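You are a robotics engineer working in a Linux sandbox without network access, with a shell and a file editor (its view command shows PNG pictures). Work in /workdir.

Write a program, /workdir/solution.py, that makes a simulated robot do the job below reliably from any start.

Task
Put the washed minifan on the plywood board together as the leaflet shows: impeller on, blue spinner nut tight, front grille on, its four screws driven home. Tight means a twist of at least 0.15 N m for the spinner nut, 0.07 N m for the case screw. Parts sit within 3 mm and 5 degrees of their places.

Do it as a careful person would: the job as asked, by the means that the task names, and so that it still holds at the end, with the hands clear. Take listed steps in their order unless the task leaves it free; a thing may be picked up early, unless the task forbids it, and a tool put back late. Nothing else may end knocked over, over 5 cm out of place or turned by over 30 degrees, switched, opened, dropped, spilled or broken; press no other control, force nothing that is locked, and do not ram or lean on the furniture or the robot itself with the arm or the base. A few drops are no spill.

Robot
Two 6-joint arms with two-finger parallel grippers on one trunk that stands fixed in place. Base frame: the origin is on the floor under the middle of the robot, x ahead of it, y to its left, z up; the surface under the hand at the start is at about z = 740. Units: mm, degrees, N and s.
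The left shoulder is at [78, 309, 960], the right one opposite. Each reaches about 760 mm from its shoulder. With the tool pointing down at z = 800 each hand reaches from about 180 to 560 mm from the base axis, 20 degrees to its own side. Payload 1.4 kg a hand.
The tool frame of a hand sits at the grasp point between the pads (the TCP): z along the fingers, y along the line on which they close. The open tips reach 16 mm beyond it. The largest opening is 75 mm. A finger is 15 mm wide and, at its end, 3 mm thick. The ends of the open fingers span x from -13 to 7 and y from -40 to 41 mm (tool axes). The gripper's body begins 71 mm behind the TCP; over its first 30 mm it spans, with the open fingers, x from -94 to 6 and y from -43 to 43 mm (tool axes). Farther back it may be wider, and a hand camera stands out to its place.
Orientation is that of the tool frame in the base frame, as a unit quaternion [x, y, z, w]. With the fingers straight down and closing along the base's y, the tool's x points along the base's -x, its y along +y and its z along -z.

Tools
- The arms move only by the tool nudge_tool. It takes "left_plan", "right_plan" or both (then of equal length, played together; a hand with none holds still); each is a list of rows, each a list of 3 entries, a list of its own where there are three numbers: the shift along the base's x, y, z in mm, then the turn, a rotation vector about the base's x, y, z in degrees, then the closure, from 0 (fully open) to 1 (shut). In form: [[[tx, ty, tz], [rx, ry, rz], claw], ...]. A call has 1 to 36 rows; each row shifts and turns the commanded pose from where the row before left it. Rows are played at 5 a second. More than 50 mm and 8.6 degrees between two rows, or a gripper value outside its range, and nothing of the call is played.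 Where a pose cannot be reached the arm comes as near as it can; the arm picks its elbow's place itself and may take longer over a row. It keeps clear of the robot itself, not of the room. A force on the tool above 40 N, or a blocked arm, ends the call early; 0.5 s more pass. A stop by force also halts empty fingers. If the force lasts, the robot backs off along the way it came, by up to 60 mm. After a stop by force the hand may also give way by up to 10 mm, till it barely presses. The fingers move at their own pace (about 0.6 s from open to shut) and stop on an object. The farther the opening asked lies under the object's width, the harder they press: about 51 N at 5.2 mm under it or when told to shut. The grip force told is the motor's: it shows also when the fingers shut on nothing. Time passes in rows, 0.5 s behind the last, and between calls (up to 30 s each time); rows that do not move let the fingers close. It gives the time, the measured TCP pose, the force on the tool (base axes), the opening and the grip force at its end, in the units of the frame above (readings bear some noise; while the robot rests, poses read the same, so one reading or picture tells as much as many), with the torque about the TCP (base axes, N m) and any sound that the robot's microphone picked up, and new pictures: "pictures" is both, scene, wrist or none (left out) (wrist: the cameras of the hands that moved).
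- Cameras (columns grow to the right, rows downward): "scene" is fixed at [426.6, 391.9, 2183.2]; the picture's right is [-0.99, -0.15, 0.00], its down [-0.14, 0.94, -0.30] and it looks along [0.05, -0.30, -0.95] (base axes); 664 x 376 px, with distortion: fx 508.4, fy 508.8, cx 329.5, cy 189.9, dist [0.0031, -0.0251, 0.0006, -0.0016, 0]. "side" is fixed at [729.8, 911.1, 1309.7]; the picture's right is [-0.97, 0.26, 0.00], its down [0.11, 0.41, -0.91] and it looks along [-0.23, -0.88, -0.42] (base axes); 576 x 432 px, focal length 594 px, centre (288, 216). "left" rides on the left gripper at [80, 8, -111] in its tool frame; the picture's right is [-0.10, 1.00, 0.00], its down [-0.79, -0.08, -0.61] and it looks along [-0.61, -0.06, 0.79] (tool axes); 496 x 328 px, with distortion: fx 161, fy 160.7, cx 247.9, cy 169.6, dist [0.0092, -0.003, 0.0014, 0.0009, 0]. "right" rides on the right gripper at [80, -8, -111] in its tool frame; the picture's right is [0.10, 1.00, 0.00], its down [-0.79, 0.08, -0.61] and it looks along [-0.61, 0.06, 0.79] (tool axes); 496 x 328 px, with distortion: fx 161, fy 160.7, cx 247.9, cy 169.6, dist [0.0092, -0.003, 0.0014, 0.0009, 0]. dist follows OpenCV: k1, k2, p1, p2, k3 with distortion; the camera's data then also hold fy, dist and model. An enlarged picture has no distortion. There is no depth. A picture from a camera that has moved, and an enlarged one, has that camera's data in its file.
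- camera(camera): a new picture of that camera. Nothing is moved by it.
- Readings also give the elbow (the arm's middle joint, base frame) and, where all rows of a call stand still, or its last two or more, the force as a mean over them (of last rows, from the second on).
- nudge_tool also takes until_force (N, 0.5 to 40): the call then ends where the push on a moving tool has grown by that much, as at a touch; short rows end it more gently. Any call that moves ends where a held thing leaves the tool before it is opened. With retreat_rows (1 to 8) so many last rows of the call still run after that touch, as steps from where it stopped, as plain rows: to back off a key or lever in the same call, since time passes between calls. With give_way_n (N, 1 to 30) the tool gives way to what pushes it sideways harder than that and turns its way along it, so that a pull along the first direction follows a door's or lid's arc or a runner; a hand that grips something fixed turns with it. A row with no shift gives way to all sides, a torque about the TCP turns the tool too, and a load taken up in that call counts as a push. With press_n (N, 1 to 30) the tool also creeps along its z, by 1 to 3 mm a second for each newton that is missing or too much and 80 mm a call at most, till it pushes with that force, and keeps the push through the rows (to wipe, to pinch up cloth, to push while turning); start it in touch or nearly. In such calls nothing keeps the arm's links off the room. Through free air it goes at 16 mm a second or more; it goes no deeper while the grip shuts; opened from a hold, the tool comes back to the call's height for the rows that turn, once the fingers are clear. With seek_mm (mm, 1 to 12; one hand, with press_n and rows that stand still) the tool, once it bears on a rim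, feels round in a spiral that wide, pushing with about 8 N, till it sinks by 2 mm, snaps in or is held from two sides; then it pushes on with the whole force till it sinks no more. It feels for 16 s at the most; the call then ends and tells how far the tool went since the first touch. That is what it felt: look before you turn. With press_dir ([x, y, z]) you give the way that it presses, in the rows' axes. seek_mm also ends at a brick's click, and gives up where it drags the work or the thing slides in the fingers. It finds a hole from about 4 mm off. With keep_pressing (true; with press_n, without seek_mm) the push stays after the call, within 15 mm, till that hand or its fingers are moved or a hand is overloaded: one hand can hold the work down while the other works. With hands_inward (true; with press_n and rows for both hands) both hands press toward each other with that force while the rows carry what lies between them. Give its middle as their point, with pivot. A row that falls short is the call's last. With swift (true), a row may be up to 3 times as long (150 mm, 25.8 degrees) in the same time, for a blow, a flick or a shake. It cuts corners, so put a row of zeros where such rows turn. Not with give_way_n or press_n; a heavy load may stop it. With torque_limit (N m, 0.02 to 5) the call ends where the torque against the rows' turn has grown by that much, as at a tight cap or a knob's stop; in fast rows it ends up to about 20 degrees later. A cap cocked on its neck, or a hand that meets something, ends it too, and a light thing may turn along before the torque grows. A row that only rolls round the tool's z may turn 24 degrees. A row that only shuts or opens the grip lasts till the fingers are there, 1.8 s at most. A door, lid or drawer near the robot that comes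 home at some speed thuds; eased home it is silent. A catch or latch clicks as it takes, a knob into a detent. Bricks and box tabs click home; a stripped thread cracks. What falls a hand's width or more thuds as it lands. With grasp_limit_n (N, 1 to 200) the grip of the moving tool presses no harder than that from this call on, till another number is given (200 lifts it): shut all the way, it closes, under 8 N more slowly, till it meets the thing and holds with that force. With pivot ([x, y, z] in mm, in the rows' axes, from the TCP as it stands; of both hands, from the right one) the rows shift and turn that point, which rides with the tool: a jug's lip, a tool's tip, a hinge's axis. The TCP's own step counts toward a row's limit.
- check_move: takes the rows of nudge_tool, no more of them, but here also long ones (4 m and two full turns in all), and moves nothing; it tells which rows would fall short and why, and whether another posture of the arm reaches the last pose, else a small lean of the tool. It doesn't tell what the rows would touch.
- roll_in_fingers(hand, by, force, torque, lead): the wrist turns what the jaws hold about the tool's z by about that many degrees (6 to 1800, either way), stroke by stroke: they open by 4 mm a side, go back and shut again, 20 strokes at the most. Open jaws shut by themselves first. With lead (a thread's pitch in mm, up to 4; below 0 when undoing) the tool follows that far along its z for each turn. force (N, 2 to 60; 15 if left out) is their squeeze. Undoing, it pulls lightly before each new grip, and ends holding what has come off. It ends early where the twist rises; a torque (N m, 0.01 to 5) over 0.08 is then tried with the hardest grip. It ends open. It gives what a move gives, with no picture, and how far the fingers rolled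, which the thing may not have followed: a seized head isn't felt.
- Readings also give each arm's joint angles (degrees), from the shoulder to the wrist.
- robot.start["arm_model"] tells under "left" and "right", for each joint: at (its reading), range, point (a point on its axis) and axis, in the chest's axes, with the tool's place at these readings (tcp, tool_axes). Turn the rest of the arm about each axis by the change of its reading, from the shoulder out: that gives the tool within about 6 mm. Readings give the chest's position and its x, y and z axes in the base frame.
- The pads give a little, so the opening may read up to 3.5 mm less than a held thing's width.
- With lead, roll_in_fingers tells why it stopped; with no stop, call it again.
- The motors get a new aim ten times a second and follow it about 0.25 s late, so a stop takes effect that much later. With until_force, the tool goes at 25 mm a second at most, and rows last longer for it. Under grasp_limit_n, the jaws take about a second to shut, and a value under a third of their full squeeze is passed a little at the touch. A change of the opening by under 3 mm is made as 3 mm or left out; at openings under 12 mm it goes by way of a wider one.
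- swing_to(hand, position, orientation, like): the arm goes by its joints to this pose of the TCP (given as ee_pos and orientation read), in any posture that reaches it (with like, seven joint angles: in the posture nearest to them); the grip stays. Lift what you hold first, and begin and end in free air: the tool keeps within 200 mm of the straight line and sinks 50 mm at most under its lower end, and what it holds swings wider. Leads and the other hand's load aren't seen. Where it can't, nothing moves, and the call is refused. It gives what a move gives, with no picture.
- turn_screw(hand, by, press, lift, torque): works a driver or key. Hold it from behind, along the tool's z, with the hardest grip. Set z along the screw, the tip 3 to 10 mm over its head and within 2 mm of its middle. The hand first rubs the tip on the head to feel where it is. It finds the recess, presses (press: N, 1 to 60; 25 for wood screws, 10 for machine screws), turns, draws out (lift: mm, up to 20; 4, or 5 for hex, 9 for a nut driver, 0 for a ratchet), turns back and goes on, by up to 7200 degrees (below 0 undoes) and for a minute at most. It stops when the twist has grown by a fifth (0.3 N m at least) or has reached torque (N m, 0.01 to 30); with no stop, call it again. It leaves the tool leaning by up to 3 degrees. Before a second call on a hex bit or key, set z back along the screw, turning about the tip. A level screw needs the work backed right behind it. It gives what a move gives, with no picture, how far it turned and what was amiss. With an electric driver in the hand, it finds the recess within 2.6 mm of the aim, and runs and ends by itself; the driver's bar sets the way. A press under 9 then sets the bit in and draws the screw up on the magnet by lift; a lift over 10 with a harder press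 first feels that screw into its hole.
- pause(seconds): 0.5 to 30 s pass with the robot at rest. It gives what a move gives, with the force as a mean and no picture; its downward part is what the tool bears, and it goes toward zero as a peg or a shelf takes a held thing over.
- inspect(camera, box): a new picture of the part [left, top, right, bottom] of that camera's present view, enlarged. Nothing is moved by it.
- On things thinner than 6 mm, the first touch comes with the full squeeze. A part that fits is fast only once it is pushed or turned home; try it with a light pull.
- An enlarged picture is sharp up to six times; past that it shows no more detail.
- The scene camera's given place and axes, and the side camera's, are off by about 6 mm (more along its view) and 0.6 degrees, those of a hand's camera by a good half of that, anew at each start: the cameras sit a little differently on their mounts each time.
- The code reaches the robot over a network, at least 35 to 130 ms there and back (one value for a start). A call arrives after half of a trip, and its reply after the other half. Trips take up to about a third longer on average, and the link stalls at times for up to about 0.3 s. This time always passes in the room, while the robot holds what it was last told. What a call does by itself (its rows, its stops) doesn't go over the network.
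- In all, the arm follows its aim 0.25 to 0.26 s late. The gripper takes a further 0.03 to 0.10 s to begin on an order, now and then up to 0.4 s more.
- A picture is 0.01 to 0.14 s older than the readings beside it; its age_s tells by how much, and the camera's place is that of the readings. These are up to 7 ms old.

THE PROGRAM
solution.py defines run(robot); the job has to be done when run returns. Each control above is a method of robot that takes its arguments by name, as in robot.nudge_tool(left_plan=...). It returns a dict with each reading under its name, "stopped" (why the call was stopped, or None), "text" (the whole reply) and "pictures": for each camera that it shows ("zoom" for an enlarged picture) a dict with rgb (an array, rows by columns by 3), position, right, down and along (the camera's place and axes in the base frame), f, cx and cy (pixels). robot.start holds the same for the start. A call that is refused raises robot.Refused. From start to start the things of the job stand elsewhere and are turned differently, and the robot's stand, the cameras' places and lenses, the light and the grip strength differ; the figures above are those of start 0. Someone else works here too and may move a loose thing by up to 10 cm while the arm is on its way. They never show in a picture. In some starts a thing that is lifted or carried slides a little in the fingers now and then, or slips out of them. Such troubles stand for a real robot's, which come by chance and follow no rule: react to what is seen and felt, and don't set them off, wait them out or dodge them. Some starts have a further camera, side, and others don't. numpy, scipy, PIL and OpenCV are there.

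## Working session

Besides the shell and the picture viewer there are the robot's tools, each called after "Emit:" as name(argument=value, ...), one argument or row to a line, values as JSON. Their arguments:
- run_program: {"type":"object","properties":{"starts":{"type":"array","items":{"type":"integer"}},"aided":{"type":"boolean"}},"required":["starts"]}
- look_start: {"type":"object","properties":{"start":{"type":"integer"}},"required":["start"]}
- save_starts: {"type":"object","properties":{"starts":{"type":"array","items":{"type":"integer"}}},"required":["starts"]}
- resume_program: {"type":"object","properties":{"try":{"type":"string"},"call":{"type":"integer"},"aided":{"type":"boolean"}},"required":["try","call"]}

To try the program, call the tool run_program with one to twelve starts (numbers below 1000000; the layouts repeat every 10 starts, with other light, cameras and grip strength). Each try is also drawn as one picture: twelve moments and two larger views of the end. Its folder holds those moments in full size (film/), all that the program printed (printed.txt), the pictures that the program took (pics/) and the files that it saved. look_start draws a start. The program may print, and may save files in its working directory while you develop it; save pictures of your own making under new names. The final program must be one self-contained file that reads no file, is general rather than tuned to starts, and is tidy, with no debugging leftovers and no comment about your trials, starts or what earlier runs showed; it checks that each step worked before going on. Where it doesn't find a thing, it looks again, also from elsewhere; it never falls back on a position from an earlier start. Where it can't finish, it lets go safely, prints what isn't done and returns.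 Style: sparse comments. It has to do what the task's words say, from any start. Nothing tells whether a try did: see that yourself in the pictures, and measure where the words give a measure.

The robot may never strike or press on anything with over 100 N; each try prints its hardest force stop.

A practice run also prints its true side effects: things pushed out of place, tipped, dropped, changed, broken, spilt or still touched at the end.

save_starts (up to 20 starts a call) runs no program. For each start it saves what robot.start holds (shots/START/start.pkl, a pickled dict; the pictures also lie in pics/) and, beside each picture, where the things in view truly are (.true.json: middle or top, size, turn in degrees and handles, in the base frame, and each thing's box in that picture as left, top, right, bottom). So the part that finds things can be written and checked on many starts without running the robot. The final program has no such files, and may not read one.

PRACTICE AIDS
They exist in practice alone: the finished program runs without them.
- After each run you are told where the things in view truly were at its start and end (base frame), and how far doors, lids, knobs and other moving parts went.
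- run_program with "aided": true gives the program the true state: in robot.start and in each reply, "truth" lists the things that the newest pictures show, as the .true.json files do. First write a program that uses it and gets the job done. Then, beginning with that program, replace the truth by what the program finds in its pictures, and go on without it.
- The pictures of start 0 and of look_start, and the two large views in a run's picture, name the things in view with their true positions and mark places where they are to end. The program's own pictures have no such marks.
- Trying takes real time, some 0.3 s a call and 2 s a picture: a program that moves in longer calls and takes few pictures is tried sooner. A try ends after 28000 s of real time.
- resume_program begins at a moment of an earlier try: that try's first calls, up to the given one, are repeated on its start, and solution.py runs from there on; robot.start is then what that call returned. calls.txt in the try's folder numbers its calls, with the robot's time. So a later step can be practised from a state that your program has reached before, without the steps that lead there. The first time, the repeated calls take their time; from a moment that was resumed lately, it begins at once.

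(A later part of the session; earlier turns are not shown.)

```bash
cd /workdir; cat dev/e42.py; cat dev/hooks.py | head -80; sed -n 1,200p dev/mock.py | cut -c1-200
```

```text
_run = run
DROPS = {}
_travel = Hand.travel
RNG = [None]
def _dtravel(s, goal, height=80, gap=None):
    rng = RNG[0]
    if s.robot.last.get('time', 0) > LIMIT[0]: LIMIT[0] += 200; raise s.robot.Refused('time')
    if s.load and DROPS.get(s.load.part.name) and sys._getframe(1).f_code.co_name != 'lay':
        DROPS[s.load.part.name] -= 1; part = s.load.part
        s.aim = s.reading; r = [s.pose] + s.route(goal, height); where = [at(inv(s.board) @ T @ s.load.held, part.middle) for T in r]
        ok = [k for k, p in enumerate(where) if norm(p[:2]) > 125 and np.linalg.norm((HOLES - p)[:, :2], axis=1).min() > 36] or [0]
        k = ok[int(len(ok) * rng.random() ** 1.5)]; T = r[k] @ pose(R=rot(rng.normal(0, 9, 3)))
        rows, s.aim = s.rows(s.aim, r[:k] + [T], (30, 8)); rows = rows[:36]
        rows[-1] = [rows[-1][0], rows[-1][1], 1 - (part.width + 12) / 75]
        s.take(s.robot.nudge_tool(**{s.side + '_plan': rows})); s.aim = s.reading; s.move(gap=0, rest=3)
        snap(s, 'drop_%d' % s.robot.n, None, 0)
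        log('>> DROPPED', part.name, where[k], loose(s))
        return 'left the tool'
    return _travel(s, goal, height, gap)
Hand.travel = _dtravel
LIMIT = [1050]
def run(robot):
    robot = Spy(robot); rng = RNG[0] = np.random.default_rng(int(abs(sum(robot.start['pictures']['scene']['position'])) * 10))
    left, right = Hand(robot, "left"), Hand(robot, "right")
    def attempt(f, *a):
        try: f(*a); return True
        except Failed as e: print('failed', f.__name__, e); return False
    def upturn(holder):
        h = right; seen = h.board @ pose(holder + (STANDING - SCREW) * Z)
        yaw = h.toward(seen[:3, 3])
        if not take(h, STANDING_SCREW, seen, lambda T: pose(at(T, 16 * Z), leaning(yaw, -12)) @ shift(-2.5, 0, -12.5), 200): return
        T = pose(at(h.board, (235, 20, -82)), leaning(yaw, 48)) @ shift(-2.5, 0, -12.5)
        h.load.lay(inv(h.board) @ T @ h.load.held)
        look_from(h, at(h.board, (235, 25, -84)), 280, 5); sight(h); fit, _ = screw_near(h, np.array([235, 25.]), 40)
        g = lying_grip(LYING_SCREW, 0, -28)
        if fit.score < .55 or not comes_down(h, g(fit.pose)) or not take(h, LYING_SCREW, fit.pose, g, 200): return
        for _ in range(200):
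            p = at(h.board, (rng.uniform(130, 270), rng.uniform(-150, 40), -83.5)); T = pose(p, leaning(h.toward(p) + rng.uniform(-60, 60), 51)) @ shift(-2.5, 0, -12.5)
            if comes_down(h, T): break
        h.load.lay(inv(h.board) @ T @ h.load.held); h.shot(); log('>> DROPPED upturned', loose(h))
    def screw(k, hole, holder):
        FIXTURE.pop()
        if k == 3: upturn(np.array(holder))
        else: DROPS['screw'] = 1
        put_screw(right, left, np.array(hole), iter([holder] * (1 + (k != 3))))
    try:
        draw_board(left, right)
        attempt(put_impeller, right); empty(right); right.park(); calibrate(left)
        if attempt(put_grille, left, right):
            inspect_fan(right); hs = farthest_first(right, HOLDERS); FIXTURE.extend(np.array(h) + cylinder(6, 0, 13) for h in hs[::-1])
            for k, hole, holder in zip((0, 3, 1, 2), farthest_first(right, HOLES)[::-1], hs):
                attempt(screw, k, hole, holder); empty(right)
    except robot.Refused as e: print('refused', e)
    DROPS.clear(); empty(left); left.park(); empty(right); attempt(return_board, right); right.park()


# ======== development only
import pickle, time, sys
np.set_printoptions(precision=2, suppress=True, linewidth=190)
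_log = None; _n = [0]; _t0 = time.time()
def log(*a):
    global _log
    _log = _log or open('log.txt', 'w')
    print(*a, file=_log, flush=True)
class Spy:
    def __init__(s, r): s.r = r; s.n = 0; s.last = r.start
    def __getattr__(s, k):
        f = getattr(s.r, k)
        if not callable(f) or k == 'Refused': return f
        def g(**kw):
            o = f(**kw); s.n += 1; s.last = o
            if k == 'check_move' and 'fall short' in o['text']: log('   check', s.n, len(list(kw.values())[0]), o['text'][:170].replace('\n', ' '))
            return o
        return g
def truth(o):
    th = {}
    for t in o.get('truth', []): th.setdefault(t['name'], []).append(t)
    return th
_move = Hand.move
def _lmove(s, *a, **k):
    r = _move(s, *a, **k); o = s.reply; b = inv(s.board) @ s.pose
    log('#%d %s t%.1f %s at' % (s.robot.n, sys._getframe(1).f_code.co_name, o['time'], s.side[0]), b[:3, 3], 'err', s.reading[:3, 3] - s.aim[:3, 3], rotvec(s.reading @ inv(s.aim)),
        'F', s.force, 'M', o[s.side + '_moment'], 'gap', s.gap, o[s.side + '_grasp_force'], r or '', note(o))
    return r
Hand.move = _lmove
_fit = Fit.__init__
def _lfit(s, shot, model, guess, doubt, tries=4):
    t = time.time(); _fit(s, shot, model, guess, doubt, tries); _n[0] += 1
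    name = 'f%03d_%s' % (_n[0], model.__name__.strip('<>'))
    log('   ', name, 'score %.2f n %d' % (s.score, s.count), 'off', offset(guess, s.pose), '%.1fs' % (time.time() - t))
    pickle.dump(dict(rgb=cv2.imencode('.png', shot.rgb.astype(np.uint8))[1], free=cv2.imencode('.png', shot.free)[1], f=shot.f, centre=shot.centre, camera=shot.camera, guess=guess, doubt=doubt, tries=tries,
                     pose=s.pose, score=s.score, information=s.information, meta=getattr(shot, 'meta', None), model=model.__name__, pixel=Edges(shot, model, s.pose).pixel), open(name + '.pkl', 'wb'))
Fit.__init__ = _lfit
_sil = Silhouette.__init__
def _lsil(s, shot, poses, reach):
    t = time.time(); _sil(s, shot, poses, reach); _n[0] += 1; name = 's%03d_%d' % (_n[0], reach); B = shot.meta['board']; m = at(s.pose, MID_SCREW)
    near = [(np.array(t['centre']) - m, t['tilt']) for t in LAST.get('case screw', []) if norm(np.array(t['centre']) - m) < 25]
    log('   ', name, 'score %.2f' % s.score, at(inv(B), m), 'z %.1f hd %.0f' % (s.pose[2, 2], heading((inv(B) @ s.pose)[:3, 2])), 'moved', m - at(poses[0], MID_SCREW), near, '%.1fs' % (time.time() - t))
    px = shot.pixel(at(s.pose, np.vstack([cylinder(2.5, 0, 1), cylinder(4.5, 14, 18)])))
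    pickle.dump(dict(rgb=cv2.imencode('.png', shot.rgb.astype(np.uint8))[1], free=cv2.imencode('.png', shot.free)[1], f=shot.f, centre=shot.centre, camera=shot.camera, poses=poses, reach=reach,
                     pose=s.pose, score=s.score, meta=shot.meta, pixel=px, true=LAST.get('case screw')), open(name + '.pkl', 'wb'))
Silhouette.__init__ = _lsil
def keep(shot, name):
    pickle.dump(dict(rgb=cv2.imencode('.png', shot.rgb.astype(np.uint8))[1], free=cv2.imencode('.png', shot.free)[1], f=shot.f, centre=shot.centre, camera=shot.camera, meta=getattr(shot, 'meta', None)), open(name + '.pkl', 'wb'))
def true_board(o):
    t = truth(o).get('fan board'); return t and (t[0]['centre'], t[0]['yaw'])
def note(o):
    return ' | '.join(l for l in o['text'].split('\n') if not l.startswith(('left_', 'right_', 'time:', 'chest', 'truth', 'left joints', 'right joints')) and l.strip())[:330]
import base64, zlib
def checkpoint(robot, name, hands, **more):
    st = {h.side: {k: v for k, v in h.__dict__.items() if k not in ('robot', 'reply', 'wide', 'claw_')} for h in hands}
    for h in hands: st[h.side]['wide'] = (h.wide.f, h.wide.centre, h.wide.free.shape)
    pickle.dump(dict(call=robot.n, hands=st, more=more), open('ck_%s.pkl' % name, 'wb')); log('CHECKPOINT', name, robot.n)
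def restore(robot):
    d = pickle.loads(base64.b64decode(STATE)); hs = []; robot.n = d['call']
    for side in ('left', 'right'):
        h = Hand.__new__(Hand); h.__dict__.update(d['hands'][side]); h.robot = robot; f, c, sh = h.wide
        h.wide = Shot(dict(rgb=np.zeros(sh + (3,)), f=f, cx=c[0], cy=c[1]), np.eye(4)); h.reply = robot.start; hs.append(h)
    return hs[0], hs[1], d['more']
def tell(robot, *names):
    for t in robot.last.get('truth', []):
        if t['name'] in names: log('      TRUE', t['name'], t['centre'], t['yaw'], t['tilt'], t['foot_top_z'])
def snap(hand, name, point, radius):
    s = hand.shot(point, radius); keep(s, name); return s
_shot = Hand.shot
def _lshot(s, *a, **k):
    r = _shot(s, *a, **k); o = s.robot.last; z = o['pictures']['zoom']
    r.meta = dict(side=s.side, base=s.base, joints=s.joints, bias=s.bias, mount=s.mount, board=s.board, gap=s.gap, aim=s.aim, q7=s.reply[s.side + '_joint angles'], nominal=Shot(z).camera, hand=s.pose)
    return r
Hand.shot = _lshot
def which(robot):
    return {(427, 392, 2183): 0, (-199, 170, 1553): 1, (663, -369, 1670): 2, (495, -937, 1241): 3, (-372, 214, 1212): 4, (483, 953, 1227): 5, (186, 120, 1801): 6, (109, -720, 1111): 7, (-183, 270, 1545): 8, (190, -966, 1233): 9, (894, 807, 1130): 10, (702, 894, 1215): 11, (316, 79, 1820): 12, (515, -924, 1279): 13, (636, 1013, 1180): 14, (-556, -30, 1401): 15, (118, -960, 1170): 16, (244, -753, 1199): 17, (-376, 247, 1176): 18, (355, -676, 1396): 19}.get(tuple(round(x) for x in robot.start['pictures']['scene']['position']), -1)
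import sys,glob,pickle,json,time,traceback
for f in sorted(glob.glob('/workdir/src/*.py')): exec(compile(open(f).read(),f,'exec'))
np.set_printoptions(precision=1,suppress=True,linewidth=170)
class Refused(Exception): pass
UPTURNED_SCREW=Part('screw',None,9.5,10,6.5,5,[0*Z],rest=ON_ITS_HEAD)
class Thing:
    def __init__(s,part,T): s.part,s.T,s.hand,s.on,s.turns=part,T,None,None,0
class World:
    Refused=Refused
    def __init__(w,n,slip=0,catch=0,blind=0,seed=0,verbose=False):
        w.start=pickle.load(open(f'/workdir/shots/{n}/start.pkl','rb')); w.rng=np.random.default_rng(seed); w.slip,w.catch,w.blind,w.v=slip,catch,blind,verbose
        th={}
        for f in glob.glob(f'/workdir/shots/{n}/pics/*.true.json'):
            for t in json.load(open(f))['things']: th[t['name']]=t
        c=th['cross screwdriver']; w.board=pose((*c['centre'][:2],841),rot(Z*(c['yaw']-90)))@shift(-325,11); w.board0=w.board
        loc=lambda name:at(inv(w.board),th[name]['centre'])*(1,1,0)-87*Z
        w.things=[Thing(IMPELLER,pose(loc('fan impeller'))),Thing(NUT,pose(loc('spinner nut'))),Thing(GRILLE,pose(loc('front grille'))@GRILLE.rest),
                  Thing(DRIVER,pose(loc('cross screwdriver')-55*Y)@spin(-90)@DRIVER.rest)]+[Thing(UPRIGHT_SCREW,pose(h+(STANDING-SCREW)*Z)) for h in HOLDERS]
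        w.imp,w.nut,w.gr,w.dr=w.things[:4]; w.screws=w.things[4:]; w.dr0=w.board@w.dr.T
        for s in w.screws: s.on='holder'
        w.T,w.gap,w.base,w.mount,w.held,w.twist={},{},{},{},{},{}
        for s in('left','right'):
            h=Hand(w,s); w.T[s],w.gap[s],w.base[s],w.mount[s],w.held[s],w.twist[s]=h.reading,75,h.base,h.mount,None,0
        w.t=0; w.calls=0; w.pics=0; w.caught=False
    def where(w,t): return w.T[t.hand]@t.T if t.hand else w.board@t.T
    def reply(w,stopped=None,text=''):
        o=dict(stopped=stopped,text=text,time=w.t); w.calls+=1; w.t+=.1
        for s in w.T: o.update({s+'_ee_pos':w.T[s][:3,3].tolist(),s+'_orientation':Rotation.from_matrix(w.T[s][:3,:3]).as_quat().tolist(),s+'_finger_gap':w.gap[s],s+'_ft_force':[0,0,0],s+'_moment':[0,
        return o
    def short(w,s,T):
        q=inverse(w.base[s],T)
        if norm(offset(forward(w.base[s],q),T))>1.5 or (q<LOWEST-2).any() or (q>HIGHEST+2).any(): return 'limit %s'%q
        p=at(T,HAND_HULL)
        if off_trunk(T)<22 or ((p[:,0]<110)&(abs(p[:,1])<420)&(p[:,2]<1040)).any(): return 'trunk %s'%p[p[:,0].argmin()]
    def check_move(w,**k):
        (name,rows),=k.items(); s=name[:-5]; T=w.T[s]; assert 1<=len(rows)<=36
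        if sum(norm(r[0]) for r in rows)>4000 or sum(norm(r[1]) for r in rows)>720: raise Refused('long')
        for a,b,c in rows:
            T=pose(T[:3,3]+a,rot(b)@T[:3,:3])
            if w.short(s,T): return w.reply(text='fall short')
        return w.reply()
    def say(w,*a):
        if w.v: print('  t%.0f'%w.t,*a)
    def drop(w,s,fell=False):
        t=w.held[s]; w.held[s]=None; w.twist[s]=0
        if t=='peg': return
        T=inv(w.board)@w.where(t); t.hand=None; p=T[:3,3]; yaw=heading(T[:3,0])
        if t in(w.imp,w.nut,w.gr) and norm(p[:2])<4 and not fell:
            t.on='fan'; t.T=shift(z={w.imp:IMPELLER_SEAT,w.nut:max(NUT_START-t.turns,NUT_SEAT),w.gr:0}[t])@spin(yaw)
        elif t in w.screws and not fell and T[2,2]>.95 and np.linalg.norm((HOLES-p)[:,:2],axis=1).min()<3:
            t.on='hole'; t.T=pose(HOLES[np.linalg.norm((HOLES-p)[:,:2],axis=1).argmin()]+(HEAD_LOOSE-SCREW)*Z)
            if w.rng.random()<w.catch/2: t.T=shift(4,1,4)@t.T
        elif t in w.screws and not fell and T[2,2]>.95 and np.linalg.norm((HOLDERS-p)[:,:2],axis=1).min()<3: t.on='holder'; t.T=pose(p*(1,1,0)+(STANDING-70-SCREW)*Z)
        else:
            part=(LYING_SCREW if (w.rng.random()<.5 if fell else abs(T[2,2])<.8) else UPTURNED_SCREW if (w.rng.random()<.6 if fell else T[2,2]<0) else UPRIGHT_SCREW) if t in w.screws else t.part; t.on
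            if fell:
                m=m+w.rng.normal(0,15,3); m[:2]=unit(m[:2])*max(norm(m[:2]),215 if t is w.gr else 90 if t in w.screws else 180)
            if part in(LYING_SCREW,DRIVER): yaw=w.rng.uniform(0,360) if fell else heading(T[:3,2])
            if not fell and abs(m[2]+87-at(part.rest,part.middle)[2])>6: print('   !! released in the air',part.name,m)
            t.T=pose((m[0],m[1],-87-14*(abs(m[:2])>BOARD_SIZE/2).any()))@spin(yaw)@pose(-at(part.rest,part.middle)*X)@part.rest
        w.say('fell' if fell else 'released',t.part.name,t.on,t.T[:3,3])
    def nudge_tool(w,swift=False,torque_limit=None,grasp_limit_n=None,**k):
        (name,rows),=k.items(); s=name[:-5]; json.dumps(rows,allow_nan=False); assert 1<=len(rows)<=36
        for a,b,c in rows:
            if norm(a)>50*(1+2*swift) or norm(b)>8.6*(1+2*swift) or not 0<=c<=1: traceback.print_stack(limit=5); raise Refused('row %s'%[a,b,c])
        w.t+=.5; tw0=w.twist[s]
        for a,b,c in rows:
            w.t+=.2; old=w.T[s]; cmd=getattr(w,'cmd'+s,old); cmd=pose(cmd[:3,3]+a,rot(b)@cmd[:3,:3]); why=w.short(s,cmd)
            if why:
                print('   !! short',s,why,[f.name for f in traceback.extract_stack()[-7:-2]]); setattr(w,'cmd'+s,old); return w.reply(text='out of reach')
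            setattr(w,'cmd'+s,cmd); w.T[s]=cmd; t=w.held[s]
            o='left' if s=='right' else 'right'; d=np.linalg.norm(at(cmd,np.vstack([HAND_HULL,[0,0,15]]))[:,None]-at(w.T[o],np.vstack([HAND_HULL,[0,0,15]])),axis=2).min()
            if d<50: print('   !! hands near',int(d),[f.name for f in traceback.extract_stack()[-7:-2]])
            if t=='peg': w.board=w.board@drawn((cmd[:3,3]-old[:3,3])@w.board[:3,:3]*(X+Y))
            elif t:
                p=at(inv(w.board),w.where(t)[:3,3]); floor=-1e3; sc=None
                if t is w.dr:
                    for x in w.screws:
                        if norm((x.T[:3,3]-p)[:2])<(8 if getattr(w,'inrec',0) else 3): sc=x; floor=x.T[2,3]+SCREW-1.5
                elif t in w.screws:
                    if np.linalg.norm((HOLES-p)[:,:2],axis=1).min()<8: floor=HEAD_LOOSE-SCREW+8*w.caught
                elif norm(p[:2])<8: floor={w.imp:IMPELLER_SEAT+39*w.caught,w.nut:max(NUT_START-t.turns,NUT_SEAT)+4*w.caught,w.gr:5*w.caught}[t]
                touch=p[2]<floor; w.inrec=touch
                if touch: w.T[s]=shift(z=floor-p[2])@cmd
                if touch and sc: w.T[s]=pose(w.board[:3,:3]@((sc.T[:3,3]-p)*(X+Y)))@w.T[s]
                if p[2]>floor+6: w.caught=w.rng.random()<w.catch and t.on!='fan'
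                x=sc if sc else t if t is w.nut else None; w.twist[s]=0
                if touch and x:
                    x.turns-=b[2]/360; full=5.5 if x is w.nut else 4.3/.7; w.twist[s]=min(max(x.turns-full,0)*360*.01,.5)
                    if sc: sc.T[2,3]=max(HEAD_LOOSE-.7*x.turns,HEAD_HOME)-SCREW
                    if torque_limit and w.twist[s]-tw0>torque_limit: setattr(w,'cmd'+s,w.T[s]); return w.reply('torque')
                if not touch and t.fall is not None and norm(a)>4 and p[2]>-70:
                    t.fall-=1
                    if t.fall<0: w.drop(s,True); w.gap[s]=0; return w.reply('what it held has left the tool')
            want=75*(1-c)
            if t:
                if want>w.gap[s]+1: w.drop(s,t!='peg' and 'dtravel' in sys._getframe(1).f_code.co_name); w.gap[s]=want
            else:
                if want<w.gap[s]-1:
                    q=at(inv(cmd)@w.board,PEG-6*Z)
                    if norm(q-(0,0,10))<10 and want<17: w.held[s]='peg'; want=17
                    for x in w.things:
                        q=at(inv(cmd)@w.where(x),x.part.grip)
                        if not x.hand and abs(q[1])<5 and norm(q-(0,0,10))<12 and want<x.part.width<w.gap[s]:
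                            x.T=inv(cmd)@w.where(x); x.hand=s; w.held[s]=x; want=x.part.width-1.5; w.caught=False
                            x.fall=w.rng.integers(2,25) if w.rng.random()<w.slip and x.on!='fan' else None
                            if x.on!='fan': w.say('grasped',x.part.name,q)
                w.gap[s]=want
        return w.reply()
    def inspect(w,camera,box):
        P=w.start['pictures'][camera]; C=w.T[camera]@w.mount[camera]; w.pics+=1; w.t+=.25
        assert 0<=box[0]<box[2]<=496 and 0<=box[1]<box[3]<=328,box
        k=496/(box[2]-box[0]); im=np.zeros((int((box[3]-box[1])*k),496,3),np.uint8); im[:]=(190,150,100)
        d=dict(rgb=im,position=C[:3,3],right=C[:3,0],down=C[:3,1],along=C[:3,2],f=P['f']*k,cx=(P['cx']-box[0])*k,cy=(P['cy']-box[1])*k); sh=Shot(d)
        def paint(T,r,z0,z1,col):
            p=at(T,[q+z*Z for q in circle(r) for z in(z0,z1)])
            if sh.local(p)[:,2].min()>10: cv2.fillConvexPoly(im,cv2.convexHull(np.clip(sh.pixel(p),-3e3,3e3).astype(np.int32)),col)
        paint(w.board,90,-50,0,(220,200,30)); paint(w.where(w.gr),105,5,15,(220,200,30)); paint(w.where(w.imp),52,15,25,(220,220,220)); paint(w.where(w.nut),14,0,19,(20,60,200)); paint(w.where(w.dr),1
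        for s in w.screws: paint(w.where(s),3.2,0,18,(150,150,150))
        o=w.reply(); o['pictures']=dict(zoom=d); return o
Hand.pushing=lambda s,T,p,f:pose(f/3)@T
class Fit:
    def __init__(s,shot,model,guess,doubt,tries=4):
        assert doubt.shape==(6,6) and np.isfinite(doubt).all(); w=W
        c={cage:[w.board] if w.gr.on!='fan' else [],holders:[w.board],open_fingers:[guess],grille:[w.where(w.gr)],impeller:[w.where(w.imp)],nut:[w.where(w.nut)],driver_tip:[w.where(w.dr)],screwdriver:
           head_on_ear:[w.where(x) for x in w.screws if x.on=='hole'],screw_over_ear:[w.where(x) for x in w.screws],ear:[w.board@pose(h,rot(Z*heading(h))) for h in HOLES],screw_in_holder:[w.where(x) f
        s.pose,s.score,s.count,s.information=guess,.2,len(Edges(shot,model,guess).points),np.linalg.inv(spread(.5,.2))
        for T in c:
            a=offset(T,guess)[5]
            if model in(cage,grille): T=T@spin(a-wrap(a,90))
            elif model not in (holders,ear):
                for _ in range(3): T=T@spin(offset(T,guess)[5])
            x=offset(guess,T)
            if x@np.linalg.inv(doubt+spread(.5,.5))@x<20 and w.rng.random()>=w.blind:
                s.pose,s.count=T,len(Edges(shot,model,T).points); s.score=.9 if s.count>8 else 0
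        if s.score<.5 or s.count<30: w.say('fit',model.__name__,s.score,s.count)
class Silhouette:
    def __init__(s,shot,poses,reach):
        s.score,s.pose=0,poses[0]; w=W
        for x in w.screws:
            T=w.where(x); m=at(T,MID_SCREW)
            if not x.on and not x.hand and norm((m-at(poses[0],MID_SCREW))[:2])<reach and shot.sees(shot.pixel(m)) and min(between(T[:3,2],P[:3,2]) for P in poses)<20 and w.rng.random()>=w.blind: s.sc
if __name__=='__main__':
    kw=eval('dict(%s)'%(sys.argv[2] if len(sys.argv)>2 else ''))
    for n in eval(sys.argv[1]):
        t0=time.time(); print('== start',n); W=World(n%20,**dict(dict(seed=n),**kw)); _p=print
        def print(*a): _p('t%.0f'%W.t,*a) if not str(a[0]).startswith('Done') else _p('%s %.0f;'%(a[0][6:-1],W.t),end=' ')
        try: run(W)
        except Exception: traceback.print_exc()
        print=_p
        print('\n  sim %.0f s, %d calls, %d pics, cpu %.0f'%(W.t,W.calls,W.pics,time.time()-t0),'board',offset(W.board0,W.board),'driver',at(inv(W.dr0)@W.where(W.dr),DRIVER.middle)-DRIVER.middle,[roun
```

```bash
cd /workdir; sed -n 90,206p src/e_board.py; sed -n 1,125p src/b_vision.py
```

```text
    raise Failed("the board with the cage was not found")


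def calibrate(hand):
    for point in ((40, -130, -87), (200, -20, -87), (-150, -100, -87)):
        place = at(hand.board, point)
        R = leaning(hand.toward(place), 15)
        hand.travel(hand.raised(pose(place - R @ (hand.mount[:3, 3] + 400 * rot(-Y * 32)[:, 2]), R), 120), gap=OPEN)
        if hand.find_camera():
            return inspect_fan(hand, (270, 30, -30), (270, 30, 30), (380, 45, 0))
    raise Failed(f"the {hand.side} camera does not show the fingers clearly")


def gripping(point, yaw, lean):
    """The pose with the fingers' lowest corners level with the point and their pads over it."""
    R = leaning(yaw, lean)
    return pose(point - min(6 - lean / 8, 4) * rot(Z * yaw)[:, 0] - R @ FINGER_CORNER, R)


def drawn(way):
    """How the board moves, in its own axes, when its peg is drawn this way."""
    turn = np.degrees(np.cross(PEG, way)[2] / (235 ** 2 + PEG[:2] @ PEG[:2]))
    return pose(PEG + way) @ spin(turn) @ pose(-PEG)


def working_room(left, right, way):
    """The degrees that the arms have to spare once the board is drawn this way, less if its end comes near the trunk."""
    board = right.board @ drawn(way)
    heads, knobs = at(board, HOLES + 30 * Z), at(board, [[-250, 0, -20], [0, 0, 60]])
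    return min(*(right.room(pose(p + DRIVER_REACH * Z, leaning(right.toward(p) + swing, DRIVER_LEAN)), 24)
                 for p in heads for swing in (-DRIVER_SWING, DRIVER_SWING)),
               *(right.room(gripping(p + 30 * Z, right.toward(p), 42)) for p in heads),
               *(left.room(pose(p, leaning(left.toward(p), 42))) for p in knobs),
               (at(board, (330, -55, 0))[0] - OFF_TRUNK) / 3)


def peg_grip(hand, start, run):
    """A grip on the peg with which the arm can move it along the run, or None."""
    for aside in (0, 30, -30, 60, -60):
        for lean in (15, 25, 0, 35, 45, -15):
            T = gripping(start, hand.toward(start + run / 2) + aside, lean)
            if hand.clear(T) and hand.can(shift(z=40) @ T, T, pose(run + 15 * unit(run)) @ T, pose(run + 50 * Z) @ T):
                return T
    return None


def grip_peg(hand, run):
    """Takes the board by one of its pegs. False if the arm could not move it along the run."""
    middle = lambda: at(hand.board, HOLDERS.mean(0))
    find = lambda: Fit(hand.shot(middle(), 70), holders, hand.board, hand.doubt_of(hand.board), 12)
    for aside in (0, 30, -30, 0):
        fit = find() if look_from(hand, middle(), 230, 10, aside) else None
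        if fit is None or fit.score < 0.6:
            hand.expect_board(hand.board, 40, 10)
            inspect_fan(hand)
            continue
        start = at(fit.pose, PEG - 12 * Z)
        grip = peg_grip(hand, start, run)
        if grip is None:
            return False
        hand.travel(shift(z=40) @ grip, 0, gap=38)
        fit = find()
        grip = pose((fit.score > 0.5) * (at(fit.pose, PEG - 12 * Z) - start)) @ grip
        hand.move(shift(z=30) @ grip, grip, pace=(8, 4), rest=1)
        hand.settle(grip, within=1.5)
        hand.move(gap=0, rest=1, grasp_limit_n=200)
        if 13 < hand.gap < 21:
            return True
        hand.release(38)
    raise Failed("the board could not be taken by its peg")


def slide_board(hand, way):
    """Slides the board this way in its own axes, or part of it, as hard as it takes, and looks where it has got to."""
    runs = (share * hand.board[:3, :3] @ way * (X + Y) for share in (1, 0.75, 0.5))
    run = next((run for run in runs if grip_peg(hand, run)), None)
    if run is None:
        raise Failed("the board's peg is out of reach")
    before, moved, force = hand.pose, 0 * Z, 6 * unit(run) + 3 * Z
    outward = unit((before[:3, 3] - hand.base) * (X + Y))
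    for _ in range(26):
        goal = moved + min(norm(run - moved), 18) * unit(run - moved)
        relief = 0.35 * max((goal - moved) @ outward, 0) * Z  # an arm that is held back from stretching bears down
        hand.move(hand.pushing(pose(goal) @ before, 0 * Z, force + relief), pace=(6, 3))
        if hand.gap < 13:
            break
        moved = (hand.pose[:3, 3] - before[:3, 3]) * (X + Y)
        force += (goal - moved) / 8 + (norm(run - moved) < 18) * unit(run)
        if (run - moved) @ unit(run) < 5 or norm(force) > 30:
            break
    doubt = (12, 4) if hand.gap > 13 else (50, 12)
    hand.release(38)
    hand.expect_board(hand.board @ drawn(moved @ hand.board[:3, :3] * (X + Y)), *doubt)
    inspect_fan(hand)


def draw_board(left, right):
    """Finds the board and draws it just as near as the work needs."""
    left.park()
    find_board(right)
    calibrate(right)
    right.homes["board"] = right.board
    ways = [np.array([x, -y, 0.0]) for x in range(-10, 181, 10) for y in range(-20, 111, 10) if x or y]
    for least in (-4, -6, -8, -10):
        if working_room(left, right, 0 * Z) < least:
            way = max(ways, key=lambda way: min(working_room(left, right, way), 3) - norm(way) / 50)
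            slide_board(right, way + 3 * unit(way))
    left.expect_board(right.board, 15, 3)


def return_board(hand):
    for play in (12, 12, 16, 20, 25, 30):
        way = (at(inv(hand.board) @ hand.homes.get("board", hand.board), PEG) - PEG) * (X + Y)
        if norm(way) < play:
            return
        slide_board(hand, way)
    raise Failed("the board does not go back to its place")


# ---------------------------------------------------------------- pictures

TONES = {
    "light": lambda r, g, b: r + g + b + 40,
    "dark": lambda r, g, b: -(r + g + b + 40),
    "yellow": lambda r, g, b: np.maximum(np.minimum(r, g) - b, 0) + 15,
    "blue": lambda r, g, b: np.maximum(b - r + 20, 0) + 25,
    "orange": lambda r, g, b: np.maximum(r - 1.2 * g, 0) + 15,
    "white": lambda r, g, b: 100 * (b + 10) / (r + 10),
}


def blurred(image, sigma):
    return cv2.GaussianBlur(image, (0, 0), sigma)


class Shot:
    """An undistorted picture with its camera's pose."""

    def __init__(self, picture, camera=None):
        self.rgb = np.asarray(picture["rgb"], np.float32)
        self.f, self.centre = picture["f"], np.array([picture["cx"], picture["cy"]])
        if camera is None:
            axes = np.column_stack([picture[k] for k in ("right", "down", "along")])
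            camera = pose(picture["position"], Rotation.from_matrix(axes).as_matrix())
        self.camera = camera
        self.free = np.ones(self.rgb.shape[:2], np.uint8)
        self.cache = {}

    def local(self, points):
        return (points - self.camera[:3, 3]) @ self.camera[:3, :3]

    def pixel(self, points):
        q = self.local(points)
        return self.centre + self.f * q[..., :2] / np.maximum(q[..., 2:], 1)

    def ray(self, pixel):
        d = (np.asarray(pixel, float) - self.centre) / self.f
        return np.concatenate([d, np.ones_like(d[..., :1])], -1) @ self.camera[:3, :3].T

    def on_plane(self, pixel, frame, z):
        """Where the pixel's ray meets the height z of frame, in that frame."""
        eye, d = at(inv(frame), self.camera[:3, 3]), self.ray(pixel) @ frame[:3, :3]
        return eye + d * (z - eye[2]) / d[..., 2:]

    def hide(self, points):
        hull = cv2.convexHull(np.clip(self.pixel(points), -3000, 3000).astype(np.int32))
        cv2.fillConvexPoly(self.free, hull, 0)

    def hide_gripper(self, T, gap):
        for hull in gripper_hulls(gap):
            self.hide(at(T, hull))

    def sees(self, pixel):
        u, v = np.round(pixel[..., 0]).astype(int), np.round(pixel[..., 1]).astype(int)
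        h, w = self.free.shape
        return (u > 2) & (u < w - 3) & (v > 2) & (v < h - 3) & (self.free[v.clip(0, h - 1), u.clip(0, w - 1)] > 0)

    def tone(self, name, blur=0.7):
        """A grey picture in which one kind of surface stands out."""
        if (name, blur) not in self.cache:
            self.cache[name, blur] = blurred(TONES[name](*np.moveaxis(self.rgb, 2, 0)), blur)
        return self.cache[name, blur]

    def excess(self, image):
        """By how much each pixel exceeds what is usual round it."""
        free = self.free[::8, ::8] > 0
        coarse = np.where(free, image[::8, ::8], np.median(image[::8, ::8][free]) if free.any() else 0)
        return image - cv2.resize(median_filter(coarse, 13), image.shape[::-1])

    def steel(self):
        """From 0 to 1, how much each pixel looks like bright steel: greyer and more finely marked than its ground."""
        r, g, b = np.moveaxis(self.rgb + 10, 2, 0)
        light, tint = np.log(r + g + b), np.log(blurred(b, 1) / blurred(r, 1))
        marked = blurred(abs(blurred(light, 0.7) - blurred(light, 1.6)), 1.2)
        signs = np.maximum(self.excess(tint), 0) / 0.2 + self.excess(marked) / 0.045
        return np.tanh(np.maximum(signs, 0) ** 2) * self.free


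class Ground:
    """A shot redrawn from straight above, at one height of a frame, 2 mm to a cell."""

    def __init__(self, shot, frame, z, half_x, half_y):
        x, y = np.meshgrid(np.arange(-half_x, half_x, 2.0), np.arange(-half_y, half_y, 2.0))
        self.points = np.dstack([x, y, np.full_like(x, z)])
        pixel = shot.pixel(at(frame, self.points))
        self.seen = shot.sees(pixel)
        self.r, self.g, self.b = np.moveaxis(sample(shot.rgb, pixel), 2, 0) + 1

    def yellow(self):
        return self.seen & (self.b < 0.45 * self.g) & (self.g > 0.72 * self.r) & (self.g > 50)

    def pale(self):
        """Less coloured than the wood round it."""
        tint = self.b / self.r
        wood = self.seen & (tint > 0.35) & (abs(self.points[..., :2]) < BOARD_SIZE / 2).all(2)
        return self.seen & (tint > 1.17 * np.percentile(tint[wood if wood.any() else self.seen], 45))

    def white(self):
        return self.pale() & (self.b < 1.25 * self.r) & (self.b > 0.8 * np.median(self.b[self.seen]))

    def black(self):
        return self.pale() & (self.r < 0.6 * np.median(self.r[self.seen]))

    def blue(self):
        return self.seen & (self.b > 1.6 * self.r) & (self.b > 1.1 * self.g)

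    def blobs(self, mask, area, bridge):
        """The middle and the heading of each patch of about this area, the likeliest first."""
        mask = cv2.morphologyEx(mask.astype(np.uint8), cv2.MORPH_OPEN, np.ones((2, 2), np.uint8))
        mask = cv2.morphologyEx(mask, cv2.MORPH_CLOSE, np.ones((bridge // 2 | 1,) * 2, np.uint8))
        _, labels, stats, _ = cv2.connectedComponentsWithStats(mask)
        misfit = abs(np.log(4 * stats[:, 4] / area))
        for k in (k for k in np.argsort(misfit) if k and misfit[k] < 1.2):
            points = self.points[labels == k]
            yield points.mean(0), heading(np.linalg.eigh(np.cov(points[:, :2].T))[1][:, 1])

    def peaks(self, mask, radius, count):
        """The places round which the mask is densest, each with the share of the disc that it fills."""
        disc = cv2.getStructuringElement(cv2.MORPH_ELLIPSE, (int(radius) | 1,) * 2).astype(np.float32)
        share = cv2.filter2D(mask.astype(np.float32), -1, disc / disc.sum(), borderType=cv2.BORDER_CONSTANT)
        for _ in range(count):
            best = np.unravel_index(share.argmax(), share.shape)
```

```bash
cd /workdir; cat src/i_drive.py | sed -n 150,198p; cat dev/pl.py dev/pm.py; python3 dev/pl.py 042_start111 560 700 | head -70
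```

```text
def fetch_driver(hand):
    """Takes the screwdriver firmly by the grip for driving, after laying it handier for that if need be."""
    for _ in range(6):
        seen = search(hand, DRIVER)
        if hand.room(DRIVING_GRIP(seen)) <= 5 or not comes_down(hand, DRIVING_GRIP(seen)):
            move_driver(hand, seen, free_places(hand, DRIVER, inv(hand.board) @ seen, DRIVING_GRIP))
        elif take(hand, DRIVER, seen, DRIVING_GRIP, 200):
            return
    raise Failed("the screwdriver could not be picked up")


def drive_screw(hand, eye, hole):
    """Drives one screw, with a new grip on the driver where the old one fails. A screw that does not bite is set anew."""
    height = HEAD_LOOSE
    for _ in range(7):
        if not hand.load:
            fetch_driver(hand)
        hand.load = drive = Drive(hand, eye, hole, height)
        with suppress(Failed):
            if drive.run_down():
                return eye.park()
        eye.park()
        drive.lay()
        height = drive.spot[2]
        if drive.idles():
            height = HEAD_LOOSE
            reset_screw(hand, eye, hole, drive.top)
    raise Failed("a screw does not go home")


def drive_screws(hand, eye):
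    for hole in HOLES[[2, 0, 3, 1]]:
        drive_screw(hand, eye, hole)


def return_driver(hand):
    """Lays the screwdriver where it was first taken from."""
    home = hand.homes.get(DRIVER.name)
    for _ in range(4):
        if home is None:
            return
        seen = search(hand, DRIVER)
        miss = inv(hand.board @ home) @ seen
        if norm(at(miss, DRIVER.middle) - DRIVER.middle) < 18 and between(miss[:3, 2], Z) < 12:
            return
        move_driver(hand, seen, [home])
    raise Failed("the screwdriver is not back in its place")
# list zoom pictures of an unlogged run: number, time, side, camera place, f
import sys,glob,json,numpy as np
def pics(run):
    calls=[l.split() for l in open(f'/workdir/runs/{run}/calls.txt')]; ins=[(int(c[0]),float(c[1])) for c in calls if c[3]=='inspect']
    fs=sorted(glob.glob(f'/workdir/runs/{run}/pics/*_zoom.json'),key=lambda f:int(f.split('/')[-1].split('_')[0]))
    return [(f,c,t,json.load(open(f))) for f,(c,t) in zip(fs,ins)],len(fs),len(ins)
if __name__=='__main__':
    P,a,b=pics(sys.argv[1]); print(a,b)
    for f,c,t,j in P:
        if float(sys.argv[2])<=t<=float(sys.argv[3]): print(f.split('/')[-1][:-10],c,t,[round(x) for x in j['position']],round(j['f']),end=' | ')
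# montage of numbered zoom pictures: run cols scale crop n1 n2 ...
import sys,cv2,numpy as np
run,cols,sc,crop=sys.argv[1],int(sys.argv[2]),float(sys.argv[3]),float(sys.argv[4]); ims=[]
for n in sys.argv[5:]:
    r,n=(n.split(':') if ':' in n else (run,n))
    im=cv2.imread(f'/workdir/runs/{r}/pics/{int(n):03d}_zoom.png'); im=cv2.resize(im,(496,328)); h,w=im.shape[:2]
    if crop<1: im=im[int(h/2*(1-crop)):int(h/2*(1+crop)),int(w/2-h/2*crop):int(w/2+h/2*crop)]
    im=cv2.resize(im,None,fx=sc,fy=sc,interpolation=cv2.INTER_CUBIC if sc>1 else cv2.INTER_AREA); cv2.putText(im,n,(3,14),0,.5,(0,0,255),2); ims.append(im)
while len(ims)%cols: ims.append(ims[0]*0)
cv2.imwrite('/workdir/v/a.png',np.vstack([np.hstack(ims[i:i+cols]) for i in range(0,len(ims),cols)]))
401 401
438 393 569.6 [313, -26, 1083] 274 | 439 394 570.2 [313, -26, 1083] 948 | 440 395 570.4 [313, -26, 1083] 948 | 441 396 570.5 [313, -26, 1083] 968 | 442 397 570.7 [313, -26, 1083] 948 | 445 400 573.7 [345, -151, 1100] 279 | 446 401 574.2 [345, -151, 1100] 963 | 447 402 574.4 [345, -151, 1100] 966 | 448 403 574.5 [345, -151, 1100] 965 | 449 404 574.6 [345, -151, 1100] 948 | 452 407 577.7 [429, -260, 1080] 274 | 453 408 578.2 [429, -260, 1080] 947 | 454 409 578.3 [429, -260, 1080] 964 | 455 410 578.5 [429, -260, 1080] 966 | 456 411 578.6 [429, -260, 1080] 947 | 459 414 580.9 [370, -220, 1081] 274 | 460 415 581.3 [370, -220, 1081] 963 | 461 416 581.5 [370, -220, 1081] 968 | 462 417 581.6 [370, -220, 1081] 948 | 463 418 581.8 [370, -220, 1081] 947 | 466 421 584.8 [308, -96, 1082] 276 | 467 422 585.3 [308, -96, 1082] 963 | 468 423 585.5 [308, -96, 1082] 965 | 469 424 585.6 [308, -96, 1082] 950 | 470 425 585.8 [308, -96, 1082] 965 | 473 428 589.6 [229, -211, 888] 803 | 476 431 592.6 [206, -194, 887] 790 | 479 434 596.1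 [211, -266, 885] 802 | 487 441 602.4 [213, -267, 851] 948 | 492 446 608.0 [226, -264, 889] 789 | 495 449 611.6 [227, -212, 884] 802 | 498 452 614.8 [206, -197, 887] 802 | 501 455 618.0 [215, -265, 887] 790 | 507 461 623.5 [213, -267, 850] 947 | 512 466 629.1 [225, -265, 885] 802 | 516 469 632.5 [216, -216, 1104] 488 | 517 470 632.8 [216, -216, 1104] 948 | 518 471 632.8 [216, -216, 1104] 947 | 519 472 633.5 [216, -216, 1104] 947 | 520 473 634.2 [216, -216, 1104] 854 | 521 474 634.9 [216, -216, 1104] 898 | 522 475 635.6 [216, -216, 1104] 931 | 523 476 636.3 [216, -216, 1104] 621 | 524 477 637.0 [216, -216, 1104] 687 | 525 478 637.7 [216, -216, 1104] 706 | 528 481 640.4 [239, -114, 1089] 324 | 529 482 640.7 [239, -114, 1089] 965 | 530 483 640.8 [239, -114, 1089] 947 | 531 484 640.9 [239, -114, 1089] 947 | 532 485 641.6 [239, -114, 1089] 930 | 533 486 641.7 [239, -114, 1089] 931 | 534 487 641.8 [239, -114, 1089] 869 | 535 488 642.5 [239, -114, 1089] 695 | 536 489 642.6 [239, -114, 1089] 697 | 537 490 643.3 [239, -114, 1089] 637 | 538 491 644.0 [239, -114, 1089] 527 | 541 494 647.7 [314, -268, 1102] 381 | 542 495 648.0 [314, -268, 1102] 914 | 543 496 648.8 [314, -268, 1102] 964 | 544 497 649.5 [314, -268, 1102] 947 | 545 498 650.1 [314, -268, 1102] 768 | 546 499 650.8 [314, -268, 1102] 914 | 547 500 650.9 [314, -268, 1102] 947 | 548 501 651.0 [314, -268, 1102] 580 | 549 502 651.6 [314, -268, 1102] 714 | 550 503 652.3 [314, -268, 1102] 816 | 551 504 652.4 [314, -268, 1102] 585 | 554 507 655.0 [190, -279, 1103] 493 | 555 508 655.2 [190, -279, 1103] 931 | 556 509 655.9 [190, -279, 1103] 947 | 557 510 656.9 [190, -279, 1103] 931 | 558 511 657.6 [190, -279, 1103] 715 | 559 512 658.3 [190, -279, 1103] 735 | 560 513 659.2 [190, -279, 1103] 697 | 561 514 660.0 [190, -279, 1103] 487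 | 562 515 660.1 [190, -279, 1103] 497 | 563 516 660.9 [190, -279, 1103] 487 | 564 517 661.6 [190, -279, 1103] 869 | 567 520 665.4 [346, -56, 1010] 158 | 568 521 665.7 [346, -56, 1010] 947 | 569 522 666.3 [346, -56, 1010] 948 | 571 523 667.1 [346, -56, 1010] 947 | 572 524 667.8 [346, -56, 1010] 913 | 573 525 667.9 [346, -56, 1010] 931 | 574 526 668.7 [346, -56, 1010] 900 | 575 527 668.8 [346, -56, 1010] 652 | 576 528 668.9 [346, -56, 1010] 661 | 577 529 669.0 [346, -56, 1010] 637 | 580 532 671.6 [422, -126, 984] 158 | 581 533 671.8 [422, -126, 984] 965 | 582 534 671.9 [422, -126, 984] 947 | 583 535 672.0 [422, -126, 984] 948 | 584 536 672.1 [422, -126, 984] 840 | 585 537 672.3 [422, -126, 984] 916 | 586 538 672.4 [422, -126, 984] 948 | 587 539 673.2 [422, -126, 984] 580 | 588 540 673.2 [422, -126, 984] 661 | 589 541 673.3 [422, -126, 984] 706 | 592 544 677.0 [315, -24, 1080] 271 | 593 545 677.5 [315, -24, 1080] 963 | 594 546 677.6 [315, -24, 1080] 965 | 595 547 677.8 [315, -24, 1080] 950 | 596 548 677.9 [315, -24, 1080] 948 | 599 551 681.0 [345, -151, 1103] 280 | 600 552 681.5 [345, -151, 1103] 963 | 601 553 681.6 [345, -151, 1103] 950 | 602 554 681.8 [345, -151, 1103] 948 | 603 555 682.1 [345, -151, 1103] 965 | 606 558 685.1 [427, -258, 1080] 277 | 607 559 685.6 [427, -258, 1080] 948 | 608 560 685.7 [427, -258, 1080] 964 | 609 561 685.9 [427, -258, 1080] 948 | 610 562 686.0 [427, -258, 1080] 965 | 613 565 688.3 [369, -221, 1081] 276 | 614 566 688.7 [369, -221, 1081] 947 | 615 567 688.9 [369, -221, 1081] 950 | 616 568 689.0 [369, -221, 1081] 966 | 617 569 689.2 [369, -221, 1081] 965 | 620 572 692.2 [308, -94, 1084] 277 | 621 573 692.7 [308, -94, 1084] 962 | 622 574 692.9 [308, -94, 1084] 948 | 623 575 693.0 [308, -94, 1084] 968 | 624 576 693.1 [308, -94, 1084] 948 | 627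 579 697.0 [227, -211, 887] 802 | 630 582 700.0 [207, -197, 886] 789 | 
```

```bash
cd /workdir; python3 dev/pl.py 042_start110 640 720 | tr '|' '\n' | head -40 | tr '\n' '|'; python3 dev/pm.py 042_start111 4 0.6 1 442 449 456 463 470 445 446 448
```

```text
385 385|507 459 643.9 [406, -45, 948] 158 | 510 462 648.0 [396, 285, 1070] 265 | 511 463 648.4 [396, 285, 1070] 948 | 514 466 650.7 [325, 264, 1080] 282 | 515 467 651.1 [325, 264, 1080] 948 | 518 470 653.8 [408, 339, 1141] 302 | 519 471 654.1 [408, 339, 1141] 965 | 522 474 656.2 [348, 327, 1158] 304 | 523 475 656.6 [348, 327, 1158] 948 | 524 476 656.9 [405, -45, 948] 947 | 526 478 658.7 [348, 327, 1158] 948 | 529 481 661.2 [397, 287, 1071] 265 | 530 482 661.5 [397, 287, 1071] 950 | 531 483 661.8 [403, -46, 950] 948 | 533 485 663.5 [397, 287, 1071] 948 | 534 486 663.8 [401, -44, 947] 948 | 536 488 665.5 [397, 287, 1071] 950 | 537 489 665.9 [401, -44, 943] 947 | 542 493 674.7 [397, 287, 1071] 965 | 545 496 676.6 [398, 287, 1070] 265 | 546 497 676.9 [398, 287, 1070] 948 | 549 500 679.2 [326, 263, 1078] 284 | 550 501 679.5 [326, 263, 1078] 950 | 551 502 679.8 [402, -45, 942] 963 | 553 504 681.5 [326, 263, 1078] 948 | 556 507 684.0 [395, 284, 1070] 265 | 557 508 684.4 [395, 284, 1070] 948 | 560 511 686.6 [328, 264, 1080] 279 | 561 512 687.0 [328, 264, 1080] 950 | 564 515 689.7 [406, 338, 1142] 305 | 565 516 690.0 [406, 338, 1142] 965 | 566 517 690.3 [400, -45, 945] 947 | 570 521 699.0 [406, 338, 1142] 966 | 574 524 701.6 [398, 286, 1072] 269 | 575 525 701.9 [398, 286, 1072] 965 | 578 528 704.4 [325, 262, 1081] 279 | 579 529 704.7 [325, 262, 1081] 948 | 580 530 705.0 [399, -45, 947] 963 | 582 532 706.8 [325, 262, 1081] 948 |
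```

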